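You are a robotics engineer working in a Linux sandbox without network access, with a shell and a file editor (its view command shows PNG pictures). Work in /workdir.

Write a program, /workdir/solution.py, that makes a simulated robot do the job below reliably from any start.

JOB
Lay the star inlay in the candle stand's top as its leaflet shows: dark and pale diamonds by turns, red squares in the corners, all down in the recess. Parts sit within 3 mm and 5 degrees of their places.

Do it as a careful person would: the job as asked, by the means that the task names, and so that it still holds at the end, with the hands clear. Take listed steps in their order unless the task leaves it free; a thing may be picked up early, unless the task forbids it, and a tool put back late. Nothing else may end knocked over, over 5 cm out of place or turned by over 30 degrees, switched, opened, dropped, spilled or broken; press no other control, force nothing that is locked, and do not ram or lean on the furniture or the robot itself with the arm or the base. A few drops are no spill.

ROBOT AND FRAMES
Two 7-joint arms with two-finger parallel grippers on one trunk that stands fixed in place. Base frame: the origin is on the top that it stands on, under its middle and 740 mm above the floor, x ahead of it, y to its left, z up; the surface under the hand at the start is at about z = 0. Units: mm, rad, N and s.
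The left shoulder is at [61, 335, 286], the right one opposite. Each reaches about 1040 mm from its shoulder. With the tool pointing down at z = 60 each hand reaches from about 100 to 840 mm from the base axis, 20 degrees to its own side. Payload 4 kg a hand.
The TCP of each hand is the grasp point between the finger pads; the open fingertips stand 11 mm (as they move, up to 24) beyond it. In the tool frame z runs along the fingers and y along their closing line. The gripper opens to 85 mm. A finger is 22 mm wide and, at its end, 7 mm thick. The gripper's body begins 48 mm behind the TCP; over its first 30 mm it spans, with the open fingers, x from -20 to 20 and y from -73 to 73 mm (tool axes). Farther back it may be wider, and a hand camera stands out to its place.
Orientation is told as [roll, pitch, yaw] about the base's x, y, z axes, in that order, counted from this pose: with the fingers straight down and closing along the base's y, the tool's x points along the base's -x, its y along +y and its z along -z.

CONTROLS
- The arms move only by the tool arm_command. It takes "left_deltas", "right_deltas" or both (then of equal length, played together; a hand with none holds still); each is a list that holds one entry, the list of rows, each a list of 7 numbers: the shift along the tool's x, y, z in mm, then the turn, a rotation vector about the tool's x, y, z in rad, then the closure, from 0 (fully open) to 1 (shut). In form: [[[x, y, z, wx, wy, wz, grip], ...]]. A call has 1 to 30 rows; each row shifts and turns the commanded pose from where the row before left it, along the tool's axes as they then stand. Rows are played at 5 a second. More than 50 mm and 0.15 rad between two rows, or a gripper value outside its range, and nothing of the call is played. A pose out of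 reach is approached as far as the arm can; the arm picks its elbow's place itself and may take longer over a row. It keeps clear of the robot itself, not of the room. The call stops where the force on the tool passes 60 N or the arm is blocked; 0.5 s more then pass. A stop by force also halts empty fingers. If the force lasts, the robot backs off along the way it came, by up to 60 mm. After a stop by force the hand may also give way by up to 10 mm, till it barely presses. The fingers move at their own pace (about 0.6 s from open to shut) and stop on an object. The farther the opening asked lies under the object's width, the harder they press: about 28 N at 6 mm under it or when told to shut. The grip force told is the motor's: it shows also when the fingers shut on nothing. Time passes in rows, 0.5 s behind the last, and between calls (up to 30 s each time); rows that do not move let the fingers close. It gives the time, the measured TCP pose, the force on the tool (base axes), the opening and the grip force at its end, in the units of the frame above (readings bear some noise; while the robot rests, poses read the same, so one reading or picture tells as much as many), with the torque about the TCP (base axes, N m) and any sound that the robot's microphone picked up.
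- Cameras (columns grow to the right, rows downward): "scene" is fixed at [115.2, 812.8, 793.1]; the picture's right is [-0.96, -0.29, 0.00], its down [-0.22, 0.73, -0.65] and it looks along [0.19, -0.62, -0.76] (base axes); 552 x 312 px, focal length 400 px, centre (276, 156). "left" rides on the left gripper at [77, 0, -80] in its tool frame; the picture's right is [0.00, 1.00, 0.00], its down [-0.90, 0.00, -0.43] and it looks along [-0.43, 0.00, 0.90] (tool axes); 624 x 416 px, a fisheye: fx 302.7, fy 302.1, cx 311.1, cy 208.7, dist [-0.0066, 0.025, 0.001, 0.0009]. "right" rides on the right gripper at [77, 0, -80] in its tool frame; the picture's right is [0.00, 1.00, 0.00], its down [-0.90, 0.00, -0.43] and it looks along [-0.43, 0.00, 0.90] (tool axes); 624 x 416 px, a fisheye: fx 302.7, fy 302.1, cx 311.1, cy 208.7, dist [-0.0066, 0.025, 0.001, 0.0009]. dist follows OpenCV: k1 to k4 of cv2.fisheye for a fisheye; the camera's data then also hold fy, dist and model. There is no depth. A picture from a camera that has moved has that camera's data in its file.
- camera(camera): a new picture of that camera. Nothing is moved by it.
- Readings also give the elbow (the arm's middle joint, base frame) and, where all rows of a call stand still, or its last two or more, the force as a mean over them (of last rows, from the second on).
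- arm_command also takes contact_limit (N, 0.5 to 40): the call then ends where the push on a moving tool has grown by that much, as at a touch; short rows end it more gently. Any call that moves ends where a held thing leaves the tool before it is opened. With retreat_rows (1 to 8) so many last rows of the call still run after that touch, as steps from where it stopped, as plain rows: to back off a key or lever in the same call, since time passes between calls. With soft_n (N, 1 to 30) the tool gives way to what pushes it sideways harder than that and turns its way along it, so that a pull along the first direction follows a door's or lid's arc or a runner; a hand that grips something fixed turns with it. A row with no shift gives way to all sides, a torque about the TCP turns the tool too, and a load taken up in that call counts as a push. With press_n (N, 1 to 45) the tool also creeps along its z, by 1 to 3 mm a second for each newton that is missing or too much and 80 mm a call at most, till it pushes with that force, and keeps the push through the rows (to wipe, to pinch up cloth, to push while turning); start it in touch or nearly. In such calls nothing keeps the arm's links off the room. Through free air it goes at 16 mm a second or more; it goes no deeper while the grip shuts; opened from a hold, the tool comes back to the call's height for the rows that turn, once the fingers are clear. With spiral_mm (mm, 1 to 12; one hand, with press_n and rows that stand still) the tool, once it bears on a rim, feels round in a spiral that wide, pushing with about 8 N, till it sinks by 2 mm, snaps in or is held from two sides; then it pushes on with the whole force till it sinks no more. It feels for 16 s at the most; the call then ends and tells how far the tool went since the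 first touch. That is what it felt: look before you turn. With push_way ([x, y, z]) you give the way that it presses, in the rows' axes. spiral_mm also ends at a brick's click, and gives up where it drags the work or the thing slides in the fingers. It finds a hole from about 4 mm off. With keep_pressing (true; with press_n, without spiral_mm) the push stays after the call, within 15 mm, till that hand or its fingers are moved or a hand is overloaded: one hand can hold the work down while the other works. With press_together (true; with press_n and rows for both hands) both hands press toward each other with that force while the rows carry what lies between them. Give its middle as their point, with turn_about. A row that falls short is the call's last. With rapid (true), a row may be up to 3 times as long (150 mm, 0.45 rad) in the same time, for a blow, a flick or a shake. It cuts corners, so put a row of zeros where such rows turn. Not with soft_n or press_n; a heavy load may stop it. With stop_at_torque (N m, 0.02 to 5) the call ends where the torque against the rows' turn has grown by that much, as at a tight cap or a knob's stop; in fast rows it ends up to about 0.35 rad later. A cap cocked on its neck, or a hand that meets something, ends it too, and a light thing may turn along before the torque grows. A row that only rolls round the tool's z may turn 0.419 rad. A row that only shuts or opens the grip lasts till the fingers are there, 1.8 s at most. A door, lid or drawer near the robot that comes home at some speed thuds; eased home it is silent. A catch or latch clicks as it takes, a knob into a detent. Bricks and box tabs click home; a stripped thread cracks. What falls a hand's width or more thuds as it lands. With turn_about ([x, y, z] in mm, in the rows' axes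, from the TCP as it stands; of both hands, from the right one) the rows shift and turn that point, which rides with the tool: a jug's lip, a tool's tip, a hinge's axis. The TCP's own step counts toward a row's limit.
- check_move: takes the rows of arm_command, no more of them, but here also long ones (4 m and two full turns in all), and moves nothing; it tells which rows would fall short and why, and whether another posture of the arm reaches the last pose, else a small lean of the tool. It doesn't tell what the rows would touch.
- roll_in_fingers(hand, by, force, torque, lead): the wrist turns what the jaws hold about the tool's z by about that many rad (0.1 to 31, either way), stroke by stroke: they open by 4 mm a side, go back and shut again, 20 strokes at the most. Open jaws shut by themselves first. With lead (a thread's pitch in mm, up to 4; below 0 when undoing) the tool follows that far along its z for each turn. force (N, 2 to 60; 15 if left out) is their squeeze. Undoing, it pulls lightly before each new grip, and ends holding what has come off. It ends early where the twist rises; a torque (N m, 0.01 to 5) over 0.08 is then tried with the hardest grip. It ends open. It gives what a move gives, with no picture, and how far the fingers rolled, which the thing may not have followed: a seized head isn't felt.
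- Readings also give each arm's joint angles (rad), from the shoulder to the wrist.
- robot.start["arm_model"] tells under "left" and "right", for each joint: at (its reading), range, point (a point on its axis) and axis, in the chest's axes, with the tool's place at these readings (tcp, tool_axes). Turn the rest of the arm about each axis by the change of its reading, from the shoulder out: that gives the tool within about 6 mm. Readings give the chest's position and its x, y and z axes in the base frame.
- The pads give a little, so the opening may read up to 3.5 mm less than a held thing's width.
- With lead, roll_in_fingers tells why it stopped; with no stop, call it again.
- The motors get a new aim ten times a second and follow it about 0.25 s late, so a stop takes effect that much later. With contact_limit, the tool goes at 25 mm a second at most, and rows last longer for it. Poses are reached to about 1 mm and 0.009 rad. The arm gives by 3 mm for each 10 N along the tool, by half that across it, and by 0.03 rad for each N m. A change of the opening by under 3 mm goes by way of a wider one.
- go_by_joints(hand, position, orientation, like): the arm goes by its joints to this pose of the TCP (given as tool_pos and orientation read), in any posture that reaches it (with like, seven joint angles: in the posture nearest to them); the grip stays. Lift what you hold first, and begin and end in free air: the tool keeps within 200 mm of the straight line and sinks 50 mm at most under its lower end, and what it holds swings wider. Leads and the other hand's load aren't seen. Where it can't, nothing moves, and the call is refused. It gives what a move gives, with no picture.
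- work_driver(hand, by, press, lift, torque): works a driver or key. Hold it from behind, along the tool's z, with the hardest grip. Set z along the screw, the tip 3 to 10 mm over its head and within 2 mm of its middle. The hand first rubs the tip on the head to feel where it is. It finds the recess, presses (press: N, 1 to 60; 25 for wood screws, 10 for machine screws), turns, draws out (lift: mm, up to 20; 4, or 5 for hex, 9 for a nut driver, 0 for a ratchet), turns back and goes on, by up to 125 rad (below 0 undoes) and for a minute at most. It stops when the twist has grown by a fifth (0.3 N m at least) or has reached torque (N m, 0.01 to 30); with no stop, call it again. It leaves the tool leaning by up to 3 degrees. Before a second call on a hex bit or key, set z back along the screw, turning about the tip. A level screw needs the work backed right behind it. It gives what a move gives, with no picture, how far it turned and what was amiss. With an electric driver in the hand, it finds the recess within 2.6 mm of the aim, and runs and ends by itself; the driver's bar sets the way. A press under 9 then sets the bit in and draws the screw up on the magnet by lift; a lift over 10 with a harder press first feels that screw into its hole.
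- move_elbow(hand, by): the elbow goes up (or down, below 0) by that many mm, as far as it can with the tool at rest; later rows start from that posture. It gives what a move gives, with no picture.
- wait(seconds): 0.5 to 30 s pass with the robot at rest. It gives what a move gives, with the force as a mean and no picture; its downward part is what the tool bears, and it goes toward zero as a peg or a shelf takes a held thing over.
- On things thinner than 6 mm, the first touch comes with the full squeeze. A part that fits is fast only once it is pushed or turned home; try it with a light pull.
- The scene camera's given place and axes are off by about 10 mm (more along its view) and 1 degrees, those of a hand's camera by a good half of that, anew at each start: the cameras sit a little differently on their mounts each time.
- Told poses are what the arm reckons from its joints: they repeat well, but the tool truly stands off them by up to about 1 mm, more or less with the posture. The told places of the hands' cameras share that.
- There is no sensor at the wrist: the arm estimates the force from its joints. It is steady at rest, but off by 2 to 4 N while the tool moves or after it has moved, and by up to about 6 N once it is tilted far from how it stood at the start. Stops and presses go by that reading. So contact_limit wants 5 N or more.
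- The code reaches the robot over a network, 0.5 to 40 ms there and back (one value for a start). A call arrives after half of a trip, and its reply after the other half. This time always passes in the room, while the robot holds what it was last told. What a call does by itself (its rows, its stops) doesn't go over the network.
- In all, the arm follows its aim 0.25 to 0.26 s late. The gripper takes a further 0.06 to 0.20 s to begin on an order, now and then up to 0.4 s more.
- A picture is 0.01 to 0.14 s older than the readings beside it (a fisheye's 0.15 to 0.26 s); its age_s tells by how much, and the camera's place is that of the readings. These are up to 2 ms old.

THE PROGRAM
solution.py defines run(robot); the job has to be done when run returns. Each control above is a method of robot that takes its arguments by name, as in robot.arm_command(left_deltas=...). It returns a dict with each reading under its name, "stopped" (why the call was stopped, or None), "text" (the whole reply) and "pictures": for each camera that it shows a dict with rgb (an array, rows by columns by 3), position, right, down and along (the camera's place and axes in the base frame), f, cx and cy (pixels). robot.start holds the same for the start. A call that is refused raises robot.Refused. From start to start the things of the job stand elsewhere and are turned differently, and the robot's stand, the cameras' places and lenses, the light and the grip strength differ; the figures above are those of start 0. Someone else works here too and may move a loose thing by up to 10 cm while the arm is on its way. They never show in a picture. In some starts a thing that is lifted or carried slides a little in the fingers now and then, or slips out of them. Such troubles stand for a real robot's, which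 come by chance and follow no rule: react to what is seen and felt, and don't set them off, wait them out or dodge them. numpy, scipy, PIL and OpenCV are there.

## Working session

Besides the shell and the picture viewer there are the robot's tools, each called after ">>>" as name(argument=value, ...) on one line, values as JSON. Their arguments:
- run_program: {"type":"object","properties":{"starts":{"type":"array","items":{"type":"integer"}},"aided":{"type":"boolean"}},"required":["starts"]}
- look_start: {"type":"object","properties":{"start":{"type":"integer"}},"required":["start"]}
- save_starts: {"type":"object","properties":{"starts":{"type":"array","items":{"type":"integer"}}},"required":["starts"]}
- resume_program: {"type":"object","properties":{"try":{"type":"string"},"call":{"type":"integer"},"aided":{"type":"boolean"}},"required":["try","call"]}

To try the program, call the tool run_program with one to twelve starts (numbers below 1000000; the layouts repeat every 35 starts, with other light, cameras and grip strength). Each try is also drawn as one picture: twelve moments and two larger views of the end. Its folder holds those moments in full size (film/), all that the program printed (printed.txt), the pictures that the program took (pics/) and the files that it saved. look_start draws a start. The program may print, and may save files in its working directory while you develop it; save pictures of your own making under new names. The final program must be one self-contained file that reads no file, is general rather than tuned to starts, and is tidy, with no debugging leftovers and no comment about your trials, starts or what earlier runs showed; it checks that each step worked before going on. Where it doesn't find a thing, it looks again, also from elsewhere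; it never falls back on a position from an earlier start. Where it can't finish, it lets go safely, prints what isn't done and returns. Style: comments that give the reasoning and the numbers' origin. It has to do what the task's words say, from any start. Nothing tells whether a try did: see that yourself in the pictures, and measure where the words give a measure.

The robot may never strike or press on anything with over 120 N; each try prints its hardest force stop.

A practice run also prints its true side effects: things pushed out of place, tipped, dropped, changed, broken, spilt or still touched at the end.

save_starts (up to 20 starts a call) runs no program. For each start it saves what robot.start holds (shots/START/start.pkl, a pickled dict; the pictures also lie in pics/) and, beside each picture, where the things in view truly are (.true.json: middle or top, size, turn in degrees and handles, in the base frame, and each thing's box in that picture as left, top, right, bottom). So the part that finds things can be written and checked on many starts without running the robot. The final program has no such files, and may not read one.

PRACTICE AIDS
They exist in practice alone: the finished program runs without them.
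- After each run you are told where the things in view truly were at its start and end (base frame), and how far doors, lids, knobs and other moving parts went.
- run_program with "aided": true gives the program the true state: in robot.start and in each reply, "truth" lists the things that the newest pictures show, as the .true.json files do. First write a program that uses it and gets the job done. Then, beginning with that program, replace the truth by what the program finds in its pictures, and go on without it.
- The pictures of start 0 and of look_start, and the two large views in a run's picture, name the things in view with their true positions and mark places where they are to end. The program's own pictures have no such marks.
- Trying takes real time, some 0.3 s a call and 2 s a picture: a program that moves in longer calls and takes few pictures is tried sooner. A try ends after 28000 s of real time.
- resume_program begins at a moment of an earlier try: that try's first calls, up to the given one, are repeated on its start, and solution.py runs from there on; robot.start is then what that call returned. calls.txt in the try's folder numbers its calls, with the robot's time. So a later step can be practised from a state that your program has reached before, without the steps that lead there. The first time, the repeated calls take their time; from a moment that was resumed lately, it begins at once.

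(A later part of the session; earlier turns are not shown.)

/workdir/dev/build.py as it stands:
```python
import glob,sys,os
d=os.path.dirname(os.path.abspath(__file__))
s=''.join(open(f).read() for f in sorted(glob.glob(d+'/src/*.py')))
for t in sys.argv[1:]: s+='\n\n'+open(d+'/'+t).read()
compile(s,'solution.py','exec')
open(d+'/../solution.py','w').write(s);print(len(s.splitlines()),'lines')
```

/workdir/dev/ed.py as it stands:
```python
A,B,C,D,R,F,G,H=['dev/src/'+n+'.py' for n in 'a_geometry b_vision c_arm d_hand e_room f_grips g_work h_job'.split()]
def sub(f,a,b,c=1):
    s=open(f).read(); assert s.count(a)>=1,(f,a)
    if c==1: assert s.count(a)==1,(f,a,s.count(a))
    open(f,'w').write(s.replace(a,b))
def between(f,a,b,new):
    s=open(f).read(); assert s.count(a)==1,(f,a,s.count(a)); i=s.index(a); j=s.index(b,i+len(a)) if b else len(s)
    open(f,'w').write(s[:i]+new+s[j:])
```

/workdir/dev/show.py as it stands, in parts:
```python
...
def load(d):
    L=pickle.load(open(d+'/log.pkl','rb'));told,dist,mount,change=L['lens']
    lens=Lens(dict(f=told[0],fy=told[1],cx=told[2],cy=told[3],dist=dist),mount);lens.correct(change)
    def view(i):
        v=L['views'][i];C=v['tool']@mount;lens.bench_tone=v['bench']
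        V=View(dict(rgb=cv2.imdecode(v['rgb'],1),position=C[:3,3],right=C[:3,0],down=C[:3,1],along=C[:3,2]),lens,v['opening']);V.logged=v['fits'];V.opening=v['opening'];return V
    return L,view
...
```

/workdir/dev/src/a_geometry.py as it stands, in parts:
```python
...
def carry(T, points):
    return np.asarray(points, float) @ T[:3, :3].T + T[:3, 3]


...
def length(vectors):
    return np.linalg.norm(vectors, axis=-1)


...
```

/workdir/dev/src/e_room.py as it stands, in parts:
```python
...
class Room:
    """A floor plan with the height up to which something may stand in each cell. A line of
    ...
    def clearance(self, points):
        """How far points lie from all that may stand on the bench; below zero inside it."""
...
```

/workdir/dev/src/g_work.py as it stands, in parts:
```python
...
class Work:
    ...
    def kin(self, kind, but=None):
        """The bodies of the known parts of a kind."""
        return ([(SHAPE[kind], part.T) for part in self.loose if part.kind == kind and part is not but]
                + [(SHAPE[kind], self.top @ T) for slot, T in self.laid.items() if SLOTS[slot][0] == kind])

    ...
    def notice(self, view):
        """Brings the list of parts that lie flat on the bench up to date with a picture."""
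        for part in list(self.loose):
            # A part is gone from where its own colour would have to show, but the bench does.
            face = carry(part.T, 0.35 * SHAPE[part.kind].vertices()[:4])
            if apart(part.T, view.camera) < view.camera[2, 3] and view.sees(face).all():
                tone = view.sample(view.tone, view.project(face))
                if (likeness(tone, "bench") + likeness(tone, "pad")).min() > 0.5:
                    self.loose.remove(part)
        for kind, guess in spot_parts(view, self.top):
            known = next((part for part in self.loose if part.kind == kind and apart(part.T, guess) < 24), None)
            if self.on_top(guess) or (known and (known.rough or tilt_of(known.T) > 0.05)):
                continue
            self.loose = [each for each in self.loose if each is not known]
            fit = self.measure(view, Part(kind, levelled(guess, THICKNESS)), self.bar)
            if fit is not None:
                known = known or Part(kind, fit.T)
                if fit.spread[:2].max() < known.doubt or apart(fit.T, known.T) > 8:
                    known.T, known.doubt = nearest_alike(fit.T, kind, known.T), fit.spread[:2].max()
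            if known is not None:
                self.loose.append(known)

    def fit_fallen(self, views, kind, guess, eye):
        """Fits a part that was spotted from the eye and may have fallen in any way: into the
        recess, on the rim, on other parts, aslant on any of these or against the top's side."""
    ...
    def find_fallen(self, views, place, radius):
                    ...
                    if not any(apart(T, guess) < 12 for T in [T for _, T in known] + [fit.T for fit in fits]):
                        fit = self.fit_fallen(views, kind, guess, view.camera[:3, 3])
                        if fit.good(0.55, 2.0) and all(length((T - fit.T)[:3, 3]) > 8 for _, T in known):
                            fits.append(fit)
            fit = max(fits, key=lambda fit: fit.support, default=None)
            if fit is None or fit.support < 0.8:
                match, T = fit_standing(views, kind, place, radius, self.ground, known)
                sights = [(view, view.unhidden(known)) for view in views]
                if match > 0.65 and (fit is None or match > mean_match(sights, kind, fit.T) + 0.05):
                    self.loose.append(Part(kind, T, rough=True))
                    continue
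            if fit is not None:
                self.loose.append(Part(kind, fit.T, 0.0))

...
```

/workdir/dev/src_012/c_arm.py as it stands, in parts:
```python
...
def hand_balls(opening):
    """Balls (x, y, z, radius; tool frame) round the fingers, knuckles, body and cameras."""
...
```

View /workdir/runs/024_start50/film.png

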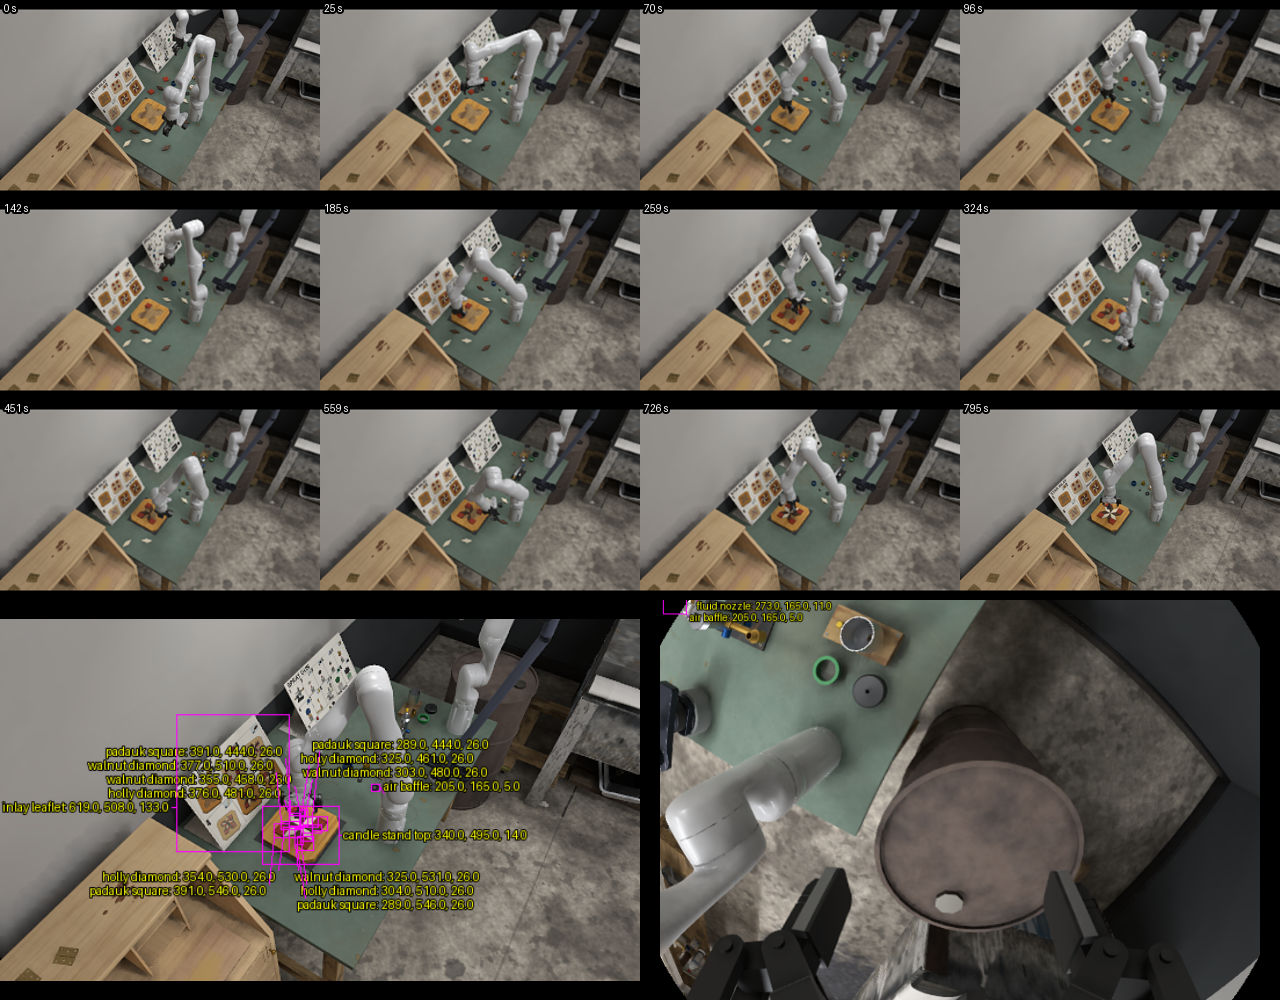

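```bash
cd /workdir && python3 - <<'E'
import cv2,glob,numpy as np
for s in (47,50):
    fs=sorted(glob.glob(f'runs/024_start{s}/film/*.png'))
    ims=[cv2.imread(f) for f in fs]
    print(s,ims[0].shape)
    out=[]
    for f,im in zip(fs,ims):
        d=cv2.absdiff(im,ims[0])
        d=np.clip(d*4.,0,255).astype(np.uint8)
        cv2.putText(d,f.split('/')[-1],(5,20),0,0.6,(0,255,255),1)
        out.append(cv2.resize(d,(400,226),interpolation=cv2.INTER_AREA))
    cv2.imwrite(f'view/d{s}.png',np.vstack([np.hstack(out[i:i+4]) for i in (0,4,8)]))
E
grep -E "PLAN|via" runs/024_start47/log.txt | cut -c1-150
```

```text
47 (400, 640, 3)
50 (400, 640, 3)
  55.0 PLAN red (478.4 252.4 13.0 y9.3 t0.0) slot 0 cost 0.4 tilt 0 open 52 q [-0.07  0.61 -0.36  1.88  0.32  0.7   2.5 ]
  67.5   via [[359.0, 409.0, 100.0], [478.0, 252.0, 83.0]]
  80.4   via [[360.0, 409.0, 83.0], [392.0, 545.0, 87.0]]
  93.2 PLAN red (505.0 169.8 13.0 y77.5 t0.0) slot 3 cost 0.8 tilt 0 open 52 q [-0.06  0.76 -0.65  1.71  0.58  0.87  2.52]
  96.3   via [[381.0, 376.0, 87.0], [505.0, 170.0, 83.0]]
 111.4   via [[400.0, 332.0, 110.0], [392.0, 443.0, 87.0]]
 130.9 PLAN red (467.4 716.9 13.0 y25.5 t0.0) slot 1 cost 1.0 tilt 10 open 52 q [-0.87  0.87  0.    1.27 -0.18  1.08  2.09]
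 133.3   via [[401.0, 554.0, 105.0], [462.0, 729.0, 85.0]]
 162.1 PLAN red (546.3 762.4 13.0 y52.9 t0.0) slot 2 cost 4.3 tilt 10 open 52 q [-0.71  0.88 -0.    1.24  0.05  0.85 -0.24]
 169.7 PLAN red (545.8 762.5 13.0 y52.6 t0.0) slot 2 cost 2.9 tilt 10 open 52 q [-0.71  0.87 -0.    1.26  0.05  0.84 -0.24]
 186.2   via [[430.0, 744.0, 108.0], [290.0, 451.0, 88.0]]
 206.1 PLAN dark (361.3 693.1 13.0 y7.2 t0.0) slot 4 cost 1.1 tilt 0 open 40 q [-0.89  0.64  0.    1.75 -0.    0.75  0.37]
 258.9 PLAN dark (453.6 698.0 13.0 y6.5 t0.0) slot 4 cost 1.1 tilt 0 open 40 q [-0.76  0.75  0.    1.5  -0.    0.89  0.25]
 290.5 PLAN dark (98.3 623.8 13.0 y31.6 t0.0) slot 5 cost 1.3 tilt 0 open 40 q [-1.43  0.39  0.    2.28 -0.    0.47  0.49]
 318.6 PLAN dark (364.4 218.7 13.0 y54.3 t0.0) slot 7 cost 1.2 tilt 0 open 40 q [ 0.32  0.42  0.    2.22 -0.    0.5   1.48]
 346.1 PLAN dark (172.6 335.2 13.0 y120.3 t0.0) slot 6 cost 4.6 tilt 34 open 40 q [-0.1   0.69 -0.72  2.27  0.52  1.04  2.73]
 352.4 PLAN dark (172.8 337.7 13.0 y120.6 t0.0) slot 6 cost 4.5 tilt 34 open 40 q [-0.11  0.69 -0.72  2.27  0.53  1.04  2.73]
 355.2 PLAN dark (172.3 338.2 13.0 y119.8 t0.0) slot 6 cost 4.5 tilt 34 open 40 q [-0.11  0.69 -0.72  2.28  0.53  1.03  2.73]
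 385.0 PLAN pale (225.1 661.4 13.0 y3.3 t0.0) slot 11 cost 1.4 tilt 0 open 40 q [-1.11  0.49  0.    2.07 -0.    0.58  1.45]
 417.3 PLAN pale (384.3 303.1 13.0 y11.5 t0.0) slot 8 cost 1.5 tilt 0 open 40 q [0.08 0.42 0.   2.21 0.   0.51 0.11]
 447.3 PLAN pale (383.4 760.3 13.0 y1.4 t0.0) slot 9 cost 1.9 tilt 0 open 40 q [-0.93  0.76  0.    1.47  0.    0.9   1.3 ]
 478.1 PLAN pale (268.1 266.1 13.0 y131.5 t0.0) slot 10 cost 3.7 tilt -10 open 40 q [0.33 0.37 0.   2.35 0.04 0.6  0.09]
 494.3   via [[318.0, 350.0, 112.0], [325.0, 466.0, 92.0]]
```

View /workdir/view/d47.png

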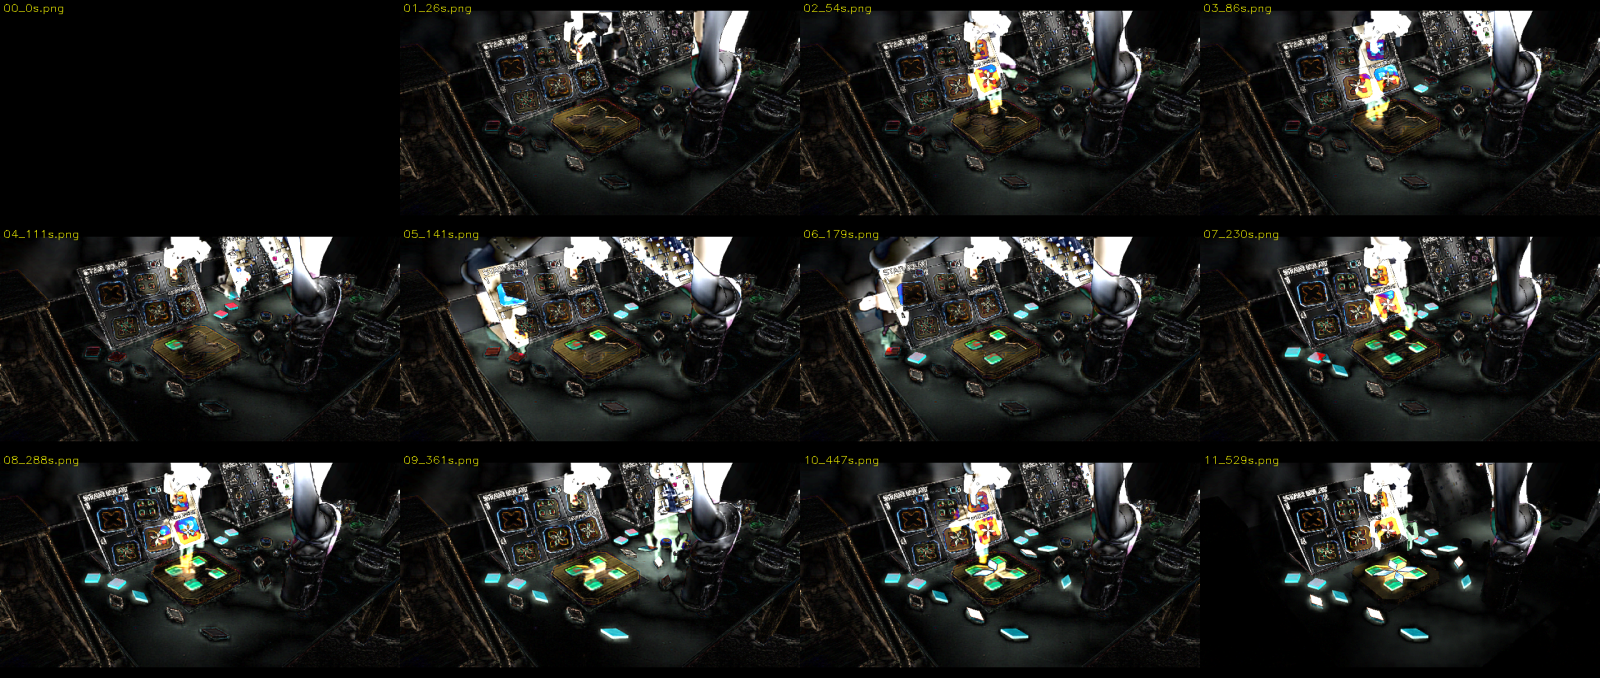

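```bash
cd /workdir && awk '$1>205 && $1<292' runs/024_start47/log.txt | cut -c1-170 | grep -v -E "SLOT|top True"; python3 - <<'E'
import cv2,glob,numpy as np
fs=sorted(glob.glob(f'runs/024_start47/film/*.png'))
ims=[cv2.imread(f) for f in fs]
out=[]
for i in range(2,11):
    d=cv2.absdiff(ims[i],ims[i-1])[40:240,100:400]
    d=np.clip(d*4.,0,255).astype(np.uint8)
    cv2.putText(d,fs[i].split('/')[-1],(5,190),0,0.6,(0,255,255),1)
    out.append(d)
cv2.imwrite('view/a.png',np.vstack([np.hstack(out[i:i+3]) for i in (0,3,6)]))
E
```

```text
 206.1 look 26 tool (288.8 451.3 106.7 y89.9 t9.7) w 47.7
 206.1   LAID 2 True exp [ 0.57 -0.57] 0.0 | [ 0.43 -0.51  0.  ] [ 0. -0. -0.] s0.96 n23
 206.1 PLAN dark (361.3 693.1 13.0 y7.2 t0.0) slot 4 cost 1.1 tilt 0 open 40 q [-0.89  0.64  0.    1.75 -0.    0.75  0.37]
 215.2 look 27 tool (355.3 689.9 84.5 y-150.4 t0.3) w 40.3
 215.2   loose d(173,335,13) d(364,219,13) p(268,266,13) d(99,626,13) p(384,303,13) d(362,693,13) p(225,661,13) p(383,760,13)
 221.3 TROUBLE the fingers missed a dark diamond (355.0 689.1 29.1 y-149.5 t0.2)
 221.3 RECOVER
 222.2 INSPECT
 230.9 look 28 tool (333.9 498.3 133.7 y-75.8 t5.6) w 85.1
 235.2 look 29 tool (340.7 502.5 134.0 y-136.0 t5.6) w 85.1
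 240.6 look 30 tool (348.4 494.9 133.8 y136.7 t5.8) w 85.1
 240.6   loose d(364,219,13) d(99,626,13) d(362,693,13) p(383,760,13) p(384,303,13) d(173,335,13) d(455,698,13) p(225,662,13) p(268,266,13)
 240.6   FOUND missing [] 
 240.6 EXAMINE [361.3  693.05  12.99]
 247.7 look 31 tool (380.4 680.1 146.1 y132.7 t5.9) w 85.1
 253.4 look 32 tool (374.9 712.2 146.7 y-137.8 t5.7) w 85.1
 258.9 look 33 tool (343.9 707.7 146.5 y-51.8 t5.7) w 85.1
 258.9   loose d(364,219,13) d(99,626,13) p(384,303,13) d(173,335,13) p(268,266,13) d(454,698,13) p(225,662,13) p(383,760,13)
 258.9   FOUND missing [] 
 258.9 SEEK
 258.9 PLAN dark (453.6 698.0 13.0 y6.5 t0.0) slot 4 cost 1.1 tilt 0 open 40 q [-0.76  0.75  0.    1.5  -0.    0.89  0.25]
 269.5 look 34 tool (447.7 694.7 84.5 y-151.1 t0.1) w 40.6
 275.5 look 35 tool (446.0 694.8 29.3 y-150.7 t0.1) w 29.1
 275.5   hold True moved [ 0.83 -0.18  0.01] sup 0.86 n31 at [ 8.47  0.34 16.28] bias [ 0.69 -0.31 -0.18]
 275.5   picked 4 w 29.1 25.8
 281.9 look 36 tool (372.2 504.6 88.2 y-135.5 t0.4) w 29.1
 281.9   kept 0.62
 285.6 look 37 tool (366.5 502.2 49.2 y-135.5 t0.4) w 29.1
 285.6   kept 0.50
 287.2   settled True [-0.31  0.01 -0.58] rot [-0.92  3.08 -5.03] F [0.3, -0.7, -1.1]
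 290.5 look 38 tool (371.7 504.1 106.7 y-135.0 t0.4) w 35.2
 290.5   LAID 4 True exp [1.21 0.01] 0.0 | [ 0.87 -0.21 -0.  ] [ 0.  -0.  -0.5] s0.92 n22
 290.5 PLAN dark (98.3 623.8 13.0 y31.6 t0.0) slot 5 cost 1.3 tilt 0 open 40 q [-1.43  0.39  0.    2.28 -0.    0.47  0.49]
```

View /workdir/view/a.png

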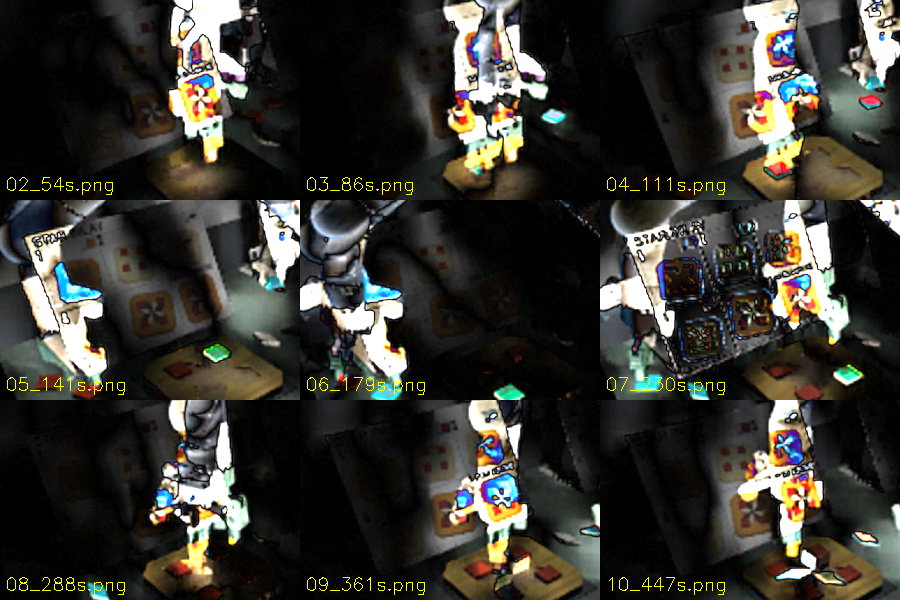

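```bash
cd /workdir && awk '$1>160 && $1<200' runs/024_start47/log.txt | cut -c1-170 | grep -v -E "SLOT|top True"; python3 dev/show.py runs/024_start47 21 22 23 map -n 2 -s 1
```

```text
 162.1 look 20 tool (289.6 557.4 107.1 y89.8 t10.2) w 47.7
 162.1   LAID 1 True exp [ 0.57 -0.57] -0.0 | [ 0.46 -0.57 -0.  ] [ 0.  -0.   0.1] s0.83 n20
 162.1 PLAN red (546.3 762.4 13.0 y52.9 t0.0) slot 2 cost 4.3 tilt 10 open 52 q [-0.71  0.88 -0.    1.24  0.05  0.85 -0.24]
 169.7 look 21 tool (494.1 765.7 110.9 y-177.3 t25.2) w 47.7
 169.7   loose d(173,335,13) d(364,219,13) p(268,266,13) p(384,762,13) d(99,626,13) p(206,668,13) p(384,303,13) d(361,693,13) r(546,763,13)
 169.7 PLAN red (545.8 762.5 13.0 y52.6 t0.0) slot 2 cost 2.9 tilt 10 open 52 q [-0.71  0.87 -0.    1.26  0.05  0.84 -0.24]
 177.5 look 22 tool (540.4 755.4 84.7 y-127.5 t10.0) w 52.5
 183.7 look 23 tool (546.0 762.8 29.4 y-127.0 t10.0) w 41.3
 183.7   hold True moved [0.71 0.8  0.13] sup 0.96 n27 at [-2.71  0.44 16.22] bias [0.58 0.   0.1 ]
 183.7   picked 2 w 41.3 23.8
 186.2   via [[430.0, 744.0, 108.0], [290.0, 451.0, 88.0]]
 196.2 look 24 tool (290.7 450.9 87.6 y90.3 t9.9) w 41.3
 196.2   kept 1.00
 199.8 look 25 tool (293.3 447.3 49.4 y89.8 t9.9) w 41.3
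 199.8   kept 0.96
```

View /workdir/view/a.png

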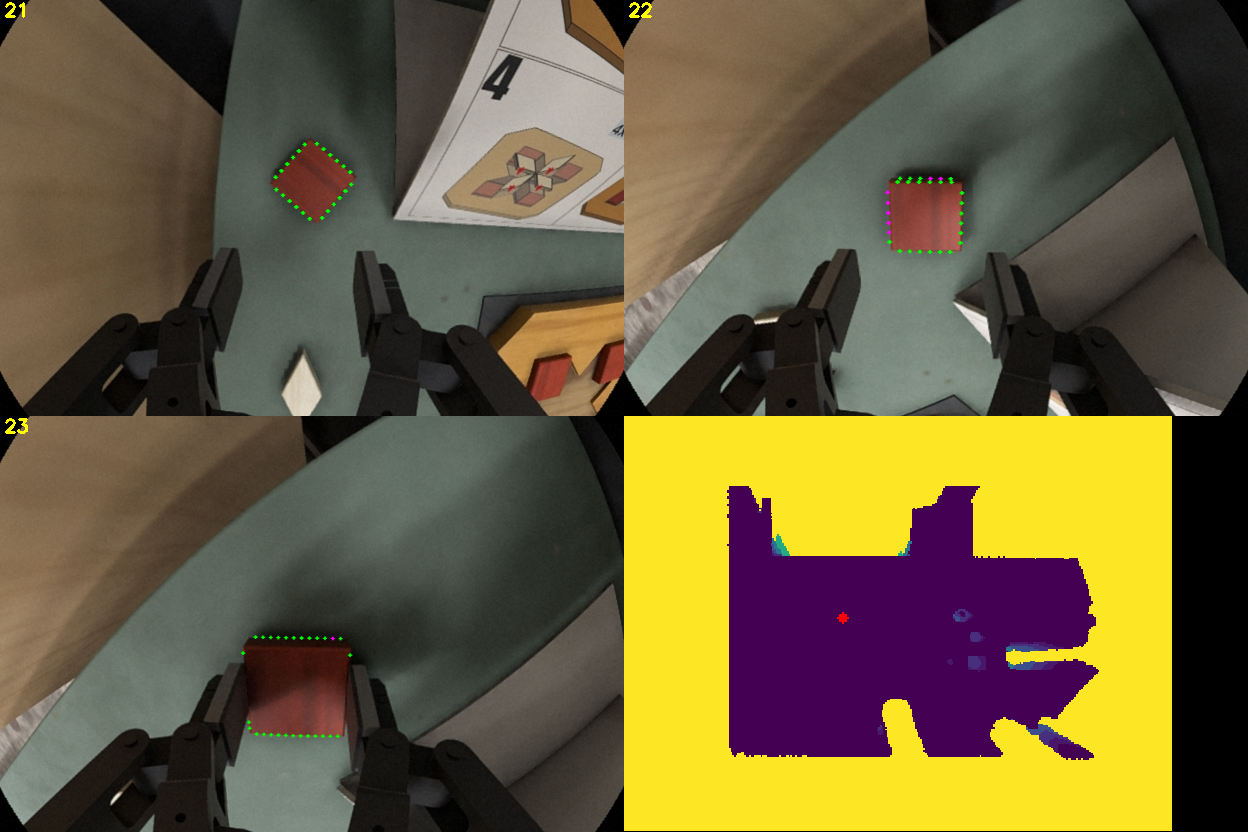

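View /workdir/runs/024_start47/film/06_179s.png

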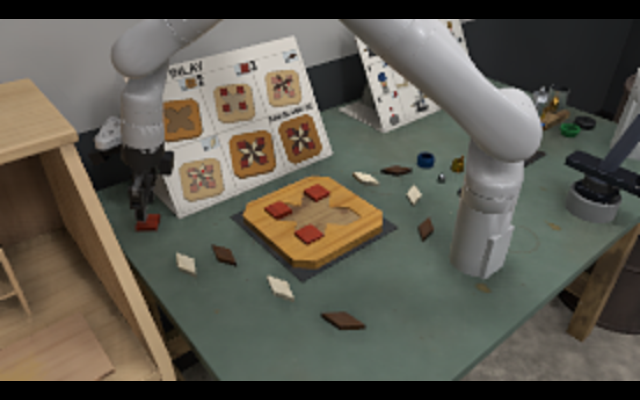

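```bash
cd /workdir && python3 - <<'E'
import cv2,glob,numpy as np
fs=sorted(glob.glob(f'runs/024_start50/film/*.png'))
ims=[cv2.imread(f) for f in fs]
out=[]
for i in list(range(2,11))+[11]:
    j = i-1 if i<11 else 0
    d=cv2.absdiff(ims[i],ims[j])[100:300,140:400]
    d=np.clip(d*4.,0,255).astype(np.uint8)
    cv2.putText(d,fs[i].split('/')[-1],(5,190),0,0.6,(0,255,255),1)
    out.append(d)
cv2.imwrite('view/a.png',np.vstack([np.hstack(out[i:i+5]) for i in (0,5)]))
E
grep -E "PLAN" runs/024_start50/log.txt | cut -c1-150 | head -12; awk '$1>335 && $1<450' runs/024_start50/log.txt | cut -c1-170 | grep -v -E "top True"
```

```text
  56.5 PLAN red (457.6 304.7 13.0 y73.5 t0.0) slot 3 cost 0.5 tilt 0 open 52 q [ 0.07  0.53  0.    1.99 -0.    0.62  1.79]
  93.2 PLAN red (428.2 126.4 13.0 y45.0 t0.0) slot 0 cost 0.6 tilt 0 open 52 q [ 0.5   0.57  0.    1.91 -0.    0.66  1.85]
 148.7 PLAN red (466.4 717.8 13.0 y86.6 t0.0) slot 0 cost 1.4 tilt 10 open 52 q [-0.84  0.92  0.    1.14 -0.12  1.21  2.52]
 188.1 PLAN red (429.2 126.4 13.0 y48.1 t0.0) slot 1 cost 1.0 tilt 0 open 52 q [0.5  0.57 0.   1.9  0.   0.67 1.8 ]
 219.2 PLAN red (519.8 785.8 13.0 y66.4 t0.0) slot 2 cost 4.3 tilt -10 open 52 q [-0.74  0.86 -0.    1.27  0.09  0.85  2.67]
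 224.3 PLAN red (519.5 785.6 13.0 y66.3 t0.0) slot 2 cost 4.5 tilt 18 open 52 q [-0.53  0.79  0.29  1.5  -0.13  0.59 -0.35]
 227.6 PLAN red (519.5 785.5 13.0 y66.3 t0.0) slot 2 cost 4.5 tilt 18 open 52 q [-0.53  0.79  0.29  1.5  -0.13  0.59 -0.35]
 260.8 PLAN dark (351.7 671.7 13.0 y18.2 t0.0) slot 7 cost 1.2 tilt 0 open 40 q [-0.63  0.61  0.35  1.85 -0.3   0.74 -2.7 ]
 286.6 PLAN dark (415.0 234.3 13.0 y174.1 t0.0) slot 4 cost 1.1 tilt 0 open 40 q [ 0.27  0.48 -0.    2.1   0.    0.56 -0.56]
 316.5 PLAN dark (97.2 662.3 13.0 y65.9 t0.0) slot 5 cost 1.3 tilt 0 open 40 q [-1.47  0.45  0.    2.16  0.    0.53 -0.08]
 392.1 PLAN dark (379.1 489.0 36.5 y-35.6 t74.9) slot None cost inf tilt 0 open 40 q [0. 0. 0. 0. 0. 0. 0.]
 411.3 PLAN dark (97.4 737.5 13.0 y150.4 t0.0) slot 5 cost 2.4 tilt 10 open 40 q [-1.63  0.56  0.    1.93 -0.27  0.7   1.96]
 337.2 look 48 tool (328.2 524.9 89.0 y134.5 t0.3) w 28.8
 337.2   kept 0.00
 337.2 TROUBLE a dark diamond has slid in the fingers (328.2 524.9 89.0 y134.5 t0.3)
 337.2 RECOVER
 338.1 PUT_ASIDE
 342.8 look 49 tool (106.8 737.1 85.4 y171.7 t0.2) w 28.8
 347.1 STOP stopped in row 14 (left hand): the force on the tool changed by as much as was asked; the commanded pose now lies on the row's line, as far along as the tool 
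 348.5 STOP stopped in row 4 (left hand): the force on the tool changed by as much as was asked; the commanded pose now lies on the row's line, as far along as the tool g
 348.5 TROUBLE a dark diamond slipped out of the fingers (106.6 739.2 37.1 y172.1 t0.3)
 348.5 RECOVER
 349.4 INSPECT
 357.8 look 50 tool (345.8 492.8 139.7 y116.6 t6.0) w 85.2
 363.1 look 51 tool (341.8 499.2 139.5 y-160.4 t5.8) w 85.2
 368.6 look 52 tool (334.3 495.1 139.8 y-69.7 t5.7) w 85.2
 368.6   SLOT 0 True True col 1.0 | [ 0.76 -0.61 -0.  ] [-0.  0. -0.] s0.81 n44 | [ 1.05 -0.55  0.2 ] [-0.4  2.2 -0.3] s0.93 n50
 368.6   SLOT 1 True True col 1.0 | [ 0.45 -0.66  0.  ] [ 0.   0.  -0.4] s0.89 n48 | [ 0.43 -0.51  0.64] [ 0.1  2.4 -0.4] s1.00 n54
 368.6   SLOT 2 True True col 1.0 | [ 0.95 -0.62 -0.  ] [0.  0.  0.1] s0.95 n57 | [ 1.22 -1.08 -0.46] [ 1.1  1.2 -0.1] s1.00 n60
 368.6   SLOT 3 True True col 1.0 | [ 0.82 -0.94 -0.  ] [0.  0.  0.5] s1.00 n60 | [ 0.91 -1.08 -0.21] [1.4 1.  0.5] s1.00 n60
 368.6   SLOT 4 True True col 1.0 | [ 0.48 -0.13  0.  ] [ 0.  -0.  -0.2] s0.77 n51 | [ 0.39 -0.1   0.24] [ 1.4 -0.7  0.2] s0.80 n48
 368.6   SLOT 7 True True col 1.0 | [ 1.24 -0.49 -0.  ] [0.  0.  0.4] s0.88 n53 | [ 0.72 -0.92 -0.44] [ 5.3 -0.1  0.3] s0.93 n56
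 368.6   loose p(187,242,13) p(343,777,13) p(308,308,13) d(92,406,13) p(242,689,13)
 368.6   standing dark 0.70 (379.1 489.0 36.5 y-35.6 t74.9)
 368.6   FOUND missing [] dR(379.1 489.0 36.5 y-35.6 t74.9)
 368.6 EXAMINE [106.64 739.19  37.09]
 382.1 look 53 tool (86.0 741.1 152.0 y-18.6 t5.7) w 85.2
 385.8 look 54 tool (104.3 728.0 152.8 y-76.9 t5.7) w 85.2
 392.1 look 55 tool (127.0 744.9 151.9 y-175.8 t5.9) w 85.2
 392.1   loose p(187,242,13) p(343,777,13) d(92,406,13) p(308,308,13) d(379,489,37) d(100,735,13) p(242,689,13)
 392.1   FOUND missing [] dR(379.1 489.0 36.5 y-35.6 t74.9)
 392.1 SEEK
 392.1 PLAN dark (379.1 489.0 36.5 y-35.6 t74.9) slot None cost inf tilt 0 open 40 q [0. 0. 0. 0. 0. 0. 0.]
 392.1 TROUBLE the hand can't get at a dark diamond (127.0 744.9 151.9 y-175.8 t5.9)
 392.1 RECOVER
 395.6 INSPECT
 400.9 look 56 tool (345.0 494.0 139.7 y126.3 t6.1) w 85.2
 405.3 look 57 tool (342.2 499.0 139.7 y-169.6 t5.9) w 85.2
 411.3 look 58 tool (334.1 495.1 139.3 y-67.8 t5.8) w 85.2
 411.3   SLOT 0 True True col 1.0 | [ 0.8  -0.61 -0.  ] [-0.   0.   0.1] s0.83 n45 | [ 1.15 -0.59  0.11] [ 0.1  2.3 -0.2] s0.95 n57
 411.3   SLOT 1 True True col 1.0 | [ 0.38 -0.64  0.  ] [ 0.   0.  -0.6] s0.85 n51 | [ 0.37 -0.46  0.74] [-0.1  2.4 -0.5] s1.00 n54
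 411.3   SLOT 2 True True col 1.0 | [ 0.92 -0.76 -0.  ] [ 0.   0.  -0.2] s0.96 n69 | [ 1.   -0.97 -0.17] [ 1.4  1.2 -0.2] s1.00 n66
 411.3   SLOT 3 True True col 1.0 | [ 0.75 -0.88 -0.  ] [0.  0.  0.3] s0.98 n65 | [ 0.86 -0.98 -0.24] [1.  1.3 0.1] s1.00 n66
 411.3   SLOT 4 True True col 1.0 | [ 0.39 -0.1   0.  ] [ 0. -0. -0.] s0.83 n55 | [ 0.15 -0.22  0.21] [ 2.1 -1.  -0. ] s0.85 n56
 411.3   SLOT 7 True True col 1.0 | [ 1.06 -0.54 -0.  ] [0.  0.  0.7] s0.90 n54 | [ 0.41 -0.93 -0.24] [ 6.1 -0.4  0.4] s0.98 n59
 411.3   loose p(187,242,13) d(92,406,13) p(343,777,13) d(97,737,13) p(242,689,13) p(308,308,13)
 411.3   FOUND missing [] 
 411.3 SEEK
 411.3 PLAN dark (97.4 737.5 13.0 y150.4 t0.0) slot 5 cost 2.4 tilt 10 open 40 q [-1.63  0.56  0.    1.93 -0.27  0.7   1.96]
 428.2 look 59 tool (90.9 736.9 86.9 y173.0 t9.9) w 40.4
 434.7 look 60 tool (104.1 735.5 31.1 y173.0 t9.9) w 29.2
 434.7   hold True moved [-1.58 -1.15 -0.29] sup 0.66 n23 at [-8.41 -0.72 16.87] bias [ 0.1   1.41 -0.56]
 434.7   picked 5 w 29.2 17.6
 440.0 look 61 tool (322.1 531.3 90.4 y134.9 t9.7) w 29.2
 440.0   kept 0.88
 443.6 look 62 tool (329.3 524.0 51.9 y134.9 t9.7) w 29.2
 443.6   kept 0.83
 445.1   settled True [-0.02 -0.07  0.38] rot [-3.15 -2.95  2.05] F [-0.8, -1.3, -1.6]
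 448.1 look 63 tool (322.8 532.4 109.0 y134.9 t9.7) w 35.2
 448.1   LAID 5 True exp [1.22 0.02] -0.0 | [ 0.63 -0.44 -0.  ] [-0.   0.  -0.4] s1.00 n18
 448.1 PLAN dark (91.8 406.0 13.0 y0.3 t0.0) slot 6 cost 8.7 tilt 34 open 40 q [-1.31  0.83 -1.04  2.36  0.67  1.11  2.42]
```

View /workdir/view/a.png

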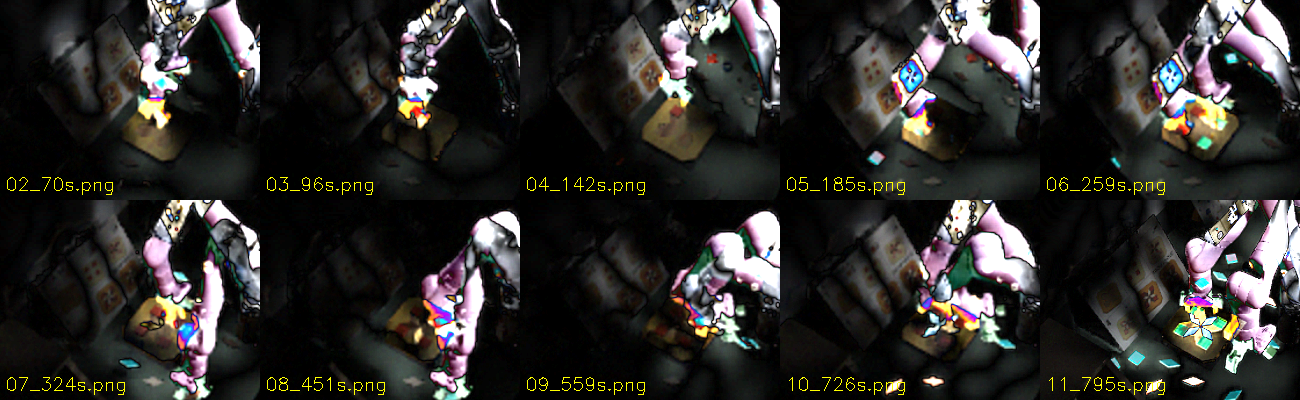

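```bash
cd /workdir && cat dev/lib.py | head -30; cat > dev/t27.py <<'E'
import sys,glob,pickle
import numpy as np
exec(''.join(open(f).read() for f in sorted(glob.glob('dev/src/*.py'))))
for d in sorted(sum([glob.glob(f'runs/{n}_start*') for n in sys.argv[1:]],[])):
    try: L=pickle.load(open(d+'/log.pkl','rb'))
    except Exception as e: continue
    room=Room([]); room.height=np.float64(L['height'])
    out=[]
    for i,v in enumerate(L['views']):
        b=hand_balls(v['opening']); m=carry(v['tool'],b[:,:3]); free=room.clearance(m)-b[:,3]
        sh=np.array([61,335.])
        for foot in ((0,0),(61,335),(61,-335)): free[length(m[:,:2]-foot)<85+b[:,3]]=np.inf
        k=free.argmin()
        if free[k]<10: out.append('%d:%.0f@%s b%d'%(i,free[k],m[k].round().astype(int).tolist(),k))
    print(d,' '.join(out))
E
python3 dev/t27.py 020 023 024
```

```text
import glob,os,json,pickle,sys,time
_d=os.path.dirname(os.path.abspath(__file__))
for _f in sorted(glob.glob(_d+'/src/*.py')):
    exec(compile(open(_f).read(),_f,'exec'))
np.set_printoptions(suppress=True,linewidth=200,precision=2)
KIND={'walnut diamond':'dark','holly diamond':'pale','padauk square':'red'}
def truth(s):
    th={}
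    for c in ['scene','left','right']:
        for t in json.load(open(f'{_d}/../shots/{s}/pics/000_{c}.true.json'))['things']: th[(t['name'],tuple(t['centre']))]=t
    th=list(th.values())
    top=[flat_pose(*t['centre'][:2],24,np.radians(t['yaw'])) for t in th if t['name']=='candle stand top'][0]
    return top,[(KIND[t['name']],flat_pose(*t['centre'][:2],13,np.radians(t['yaw']))) for t in th if t['name'] in KIND],th
def start(s): return pickle.load(open(f'{_d}/../shots/{s}/start.pkl','rb'))
def rd(st,h): return pose(st[h+'_tool_pos'],Rotation.from_euler('xyz',st[h+'_orientation']).as_matrix()@TOOL_DOWN)
def start_views(s):
    st=start(s);out={}
    for h in ['left','right']:
        p=st['pictures'][h];out[h]=View(p,Lens(p,inverse(rd(st,h))@told_camera_pose(p)),85)
    p=st['pictures']['scene'];out['scene']=View(p,Lens(p,np.eye(4)))
    return out
def draw(view,bodies=(),edges=(),sc=2,im=None):
    if im is None: im=cv2.resize(view.rgb.astype(np.uint8),None,fx=sc,fy=sc,interpolation=cv2.INTER_CUBIC)
    f=lambda u:np.int32(((u+.5)*sc-.5)*16)
    for shape,T,col in bodies:
        c=shape if isinstance(shape,np.ndarray) else shape.corners
        cv2.polylines(im,[f(view.project(carry(T,outline_points(c,8)[0])))],True,col,1,cv2.LINE_AA,4)
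    for e,T in edges:
        if not len(e.points): continue
        at,ac=edge_pixels(view,e,T);fo,_,cl=find_edges(view,e,T,2)
runs/020_start0 20:-1@[516, 511, 241] b4 21:8@[573, 512, 176] b10 22:-0@[595, 376, 225] b4 23:5@[497, 32, 179] b2 24:5@[497, 33, 123] b2 57:7@[149, 509, 218] b16 58:7@[145, 510, 218] b16 92:7@[334, 511, 149] b16 93:8@[324, 510, 94] b16
runs/020_start10 22:3@[574, -69, 292] b12 31:-2@[526, -190, 82] b16 56:3@[177, 530, 357] b4 60:9@[507, 71, 168] b16 65:7@[493, 174, 185] b15
runs/020_start14 28:9@[362, 449, 189] b4 29:5@[355, 456, 134] b4 72:6@[293, 454, 205] b4 73:-5@[275, 474, 150] b4
runs/020_start17 21:-3@[442, 867, 146] b11 22:-3@[440, 866, 90] b11
runs/020_start21 13:9@[500, 798, 258] b4 31:2@[513, 686, 63] b15 69:7@[202, 805, 178] b11 71:7@[349, 804, 147] b16 72:-3@[335, 814, 92] b16
runs/020_start3 17:7@[450, 345, 91] b11 21:9@[450, 360, 329] b6 22:10@[491, 357, 183] b16 23:-7@[500, 339, 141] b16 24:-5@[441, 327, 219] b6 47:-8@[201, 472, 137] b16 48:-8@[164, 468, 83] b16 68:9@[450, 333, 144] b11 69:9@[450, 333, 143] b11 80:-8@[430, 475, 169] b16 81:2@[389, 467, 149] b11 82:-3@[381, 471, 94] b11
runs/023_start36 30:-8@[590, 532, 175] b16 31:7@[480, 516, 175] b11 32:6@[475, 513, 144] b11 33:-3@[491, 521, 90] b11 58:9@[480, 323, 335] b5 80:2@[426, 514, 94] b16
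runs/023_start37 11:4@[496, 7, 146] b11 12:2@[495, 7, 90] b11 22:7@[485, 505, 90] b11 45:-7@[306, 517, 223] b12 46:-2@[295, 510, 167] b12 62:6@[407, 503, 188] b2 63:1@[407, 512, 132] b2
runs/023_start40 21:7@[495, 804, 146] b11 22:6@[547, 726, 133] b4
runs/023_start41 20:7@[500, 20, 91] b11 25:9@[483, 367, 175] b12 29:2@[578, 516, 146] b11 30:2@[578, 514, 90] b11 85:-18@[419, 529, 149] b11 86:-13@[420, 527, 93] b11
runs/023_start42 36:4@[501, 662, 142] b4 40:4@[437, 783, 336] b7 41:3@[535, 723, 134] b4 47:4@[193, 805, 231] b4 66:-0@[360, 147, 103] b2
runs/023_start43 36:8@[611, 289, 230] b12 40:4@[601, 297, 242] b4 54:7@[451, 806, 148] b4 109:2@[245, 820, 119] b10 110:-13@[268, 836, 65] b10
runs/024_start44 7:8@[457, 758, 91] b11 46:8@[448, 726, 146] b16
runs/024_start46 17:7@[483, 314, 90] b16
runs/024_start47 21:2@[465, 812, 167] b11 22:2@[572, 718, 146] b16 23:-1@[582, 812, 134] b4 35:8@[503, 697, 176] b17 68:7@[401, 805, 148] b11 69:7@[401, 805, 93] b11
runs/024_start48 16:6@[544, 281, 312] b4 28:7@[449, 805, 144] b11 29:2@[464, 811, 89] b11
runs/024_start50 20:7@[515, 729, 91] b11 29:7@[499, 694, 170] b16 30:7@[499, 694, 170] b16 31:-8@[547, 725, 145] b16 32:-11@[536, 821, 142] b4 81:5@[338, 805, 182] b2 82:5@[338, 805, 126] b2
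runs/024_start51 11:8@[418, 290, 230] b12 12:1@[443, 337, 90] b11
```

```bash
cd /workdir && grep -B6 -A8 "look 85 " runs/023_start41/log.txt | cut -c1-170; grep -B6 -A8 "look 110 " runs/023_start43/log.txt | cut -c1-170;  python3 dev/show.py runs/023_start41 84 85 86 map -n 2 -s 1
```

```text
 584.3 PLAN pale (392.9 487.3 13.0 y173.3 t0.0) slot 10 cost 4.7 tilt 0 open 40 q [-0.44  0.49  0.    2.07  0.    0.58  0.95]
 590.7 look 83 tool (326.7 455.7 357.7 y-157.8 t25.3) w 35.1
 590.7   loose p(393,487,13)
 590.7 PLAN pale (392.8 487.4 13.0 y173.4 t0.0) slot 10 cost 4.7 tilt 0 open 40 q [-0.44  0.49  0.    2.07 -0.    0.59  0.94]
 600.0 look 84 tool (381.1 439.9 97.9 y-108.9 t25.2) w 35.1
 600.0 PLAN pale (393.0 487.3 13.0 y173.6 t0.0) slot 10 cost 5.1 tilt 0 open 40 q [-0.44  0.49  0.    2.07 -0.    0.59  0.94]
 611.4 look 85 tool (396.0 486.4 86.7 y151.3 t0.2) w 40.0
 617.6 look 86 tool (396.8 485.5 30.8 y150.8 t0.1) w 29.2
 617.6   hold True moved [ 0.17  0.4  -0.  ] sup 0.97 n35 at [-4.07  0.53 17.82] bias [-0.71 -0.29 -0.13]
 617.6   picked 10 w 29.2 20.3
 625.5 look 87 tool (358.4 146.9 90.4 y48.2 t0.1) w 29.2
 625.5   top True (373.4 186.3 24.2 y3.2 t0.1) sup 0.87 n94
 625.5   kept 1.00
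 627.4 look 88 tool (358.4 146.7 65.4 y48.2 t0.1) w 29.2
 627.4   top True (373.4 186.5 24.2 y3.3 t0.1) sup 0.96 n70
 777.2   loose p(311,819,13)
 777.2 PLAN pale (311.3 819.0 13.0 y20.2 t0.0) slot 8 cost 8.3 tilt 26 open 40 q [-1.5   0.63 -0.36  2.   -0.04  0.14  0.54]
 780.6 look 108 tool (341.8 776.3 103.7 y-53.8 t25.4) w 34.8
 780.6 PLAN pale (311.3 818.9 13.0 y20.2 t0.0) slot 8 cost 8.3 tilt 26 open 40 q [-1.5   0.63 -0.36  2.   -0.04  0.14  0.54]
 783.2   via [[316.0, 672.0, 84.0], [287.0, 796.0, 89.0]]
 792.8 look 109 tool (286.0 797.4 88.5 y-137.1 t25.9) w 40.0
 799.2 look 110 tool (306.9 814.9 34.2 y-137.4 t25.9) w 29.3
 799.2   hold True moved [0.31 0.3  0.15] sup 1.00 n24 at [-3.43  0.28 21.85] bias [ 0.14 -1.32  0.22]
 799.2   picked 8 w 29.3 35.7
 801.6   via [[315.0, 584.0, 92.0], [304.0, 574.0, 93.0]]
 810.1 look 111 tool (304.4 575.7 92.5 y85.8 t25.8) w 29.3
 810.1   top True (285.7 515.7 23.5 y-3.5 t0.1) sup 0.98 n58
 810.1   kept 1.00
 812.2 look 112 tool (302.3 555.7 68.6 y85.8 t25.8) w 29.3
 812.2   top True (285.9 515.4 23.4 y-3.3 t0.1) sup 0.98 n56
```

View /workdir/view/a.png

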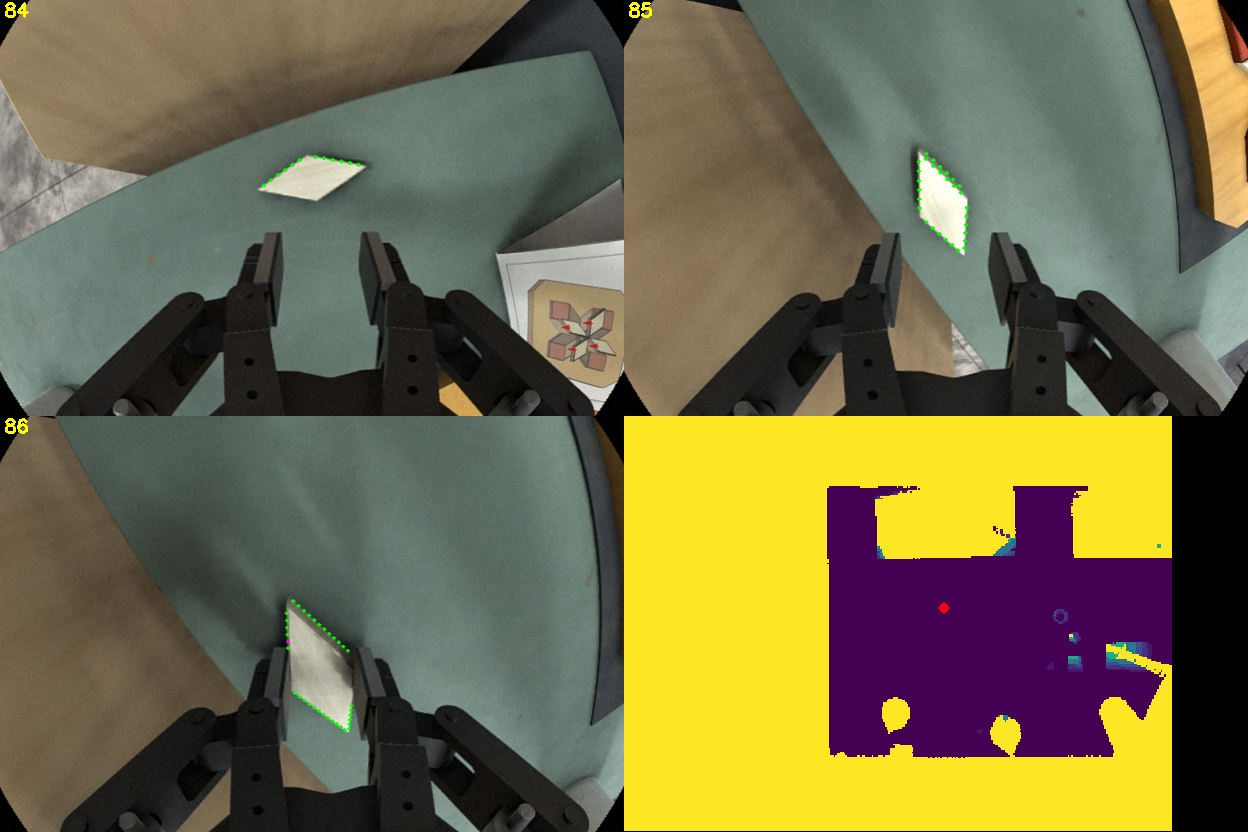

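```bash
cd /workdir && python3 - <<'E'
exec(open('dev/ed.py').read())
sub(G,"if match > 0.65 and (fit is None","if match > self.bar and (fit is None")
sub(G,"""            if known is not None:
                self.loose.append(known)
""","""            if known is not None:
                self.loose.append(known)
        # A fifth part of a kind shows that a mere patch of its colour was none.
        self.loose = [part for part in self.loose if not part.rough or len(self.kin(part.kind)) <= 4]
""")
E
python3 dev/build.py log.py x_p8.py; cat dev/x_p8.py
```

```text
2392 lines
MOST_TROUBLES = 8
MOST_STEPS = 45
```

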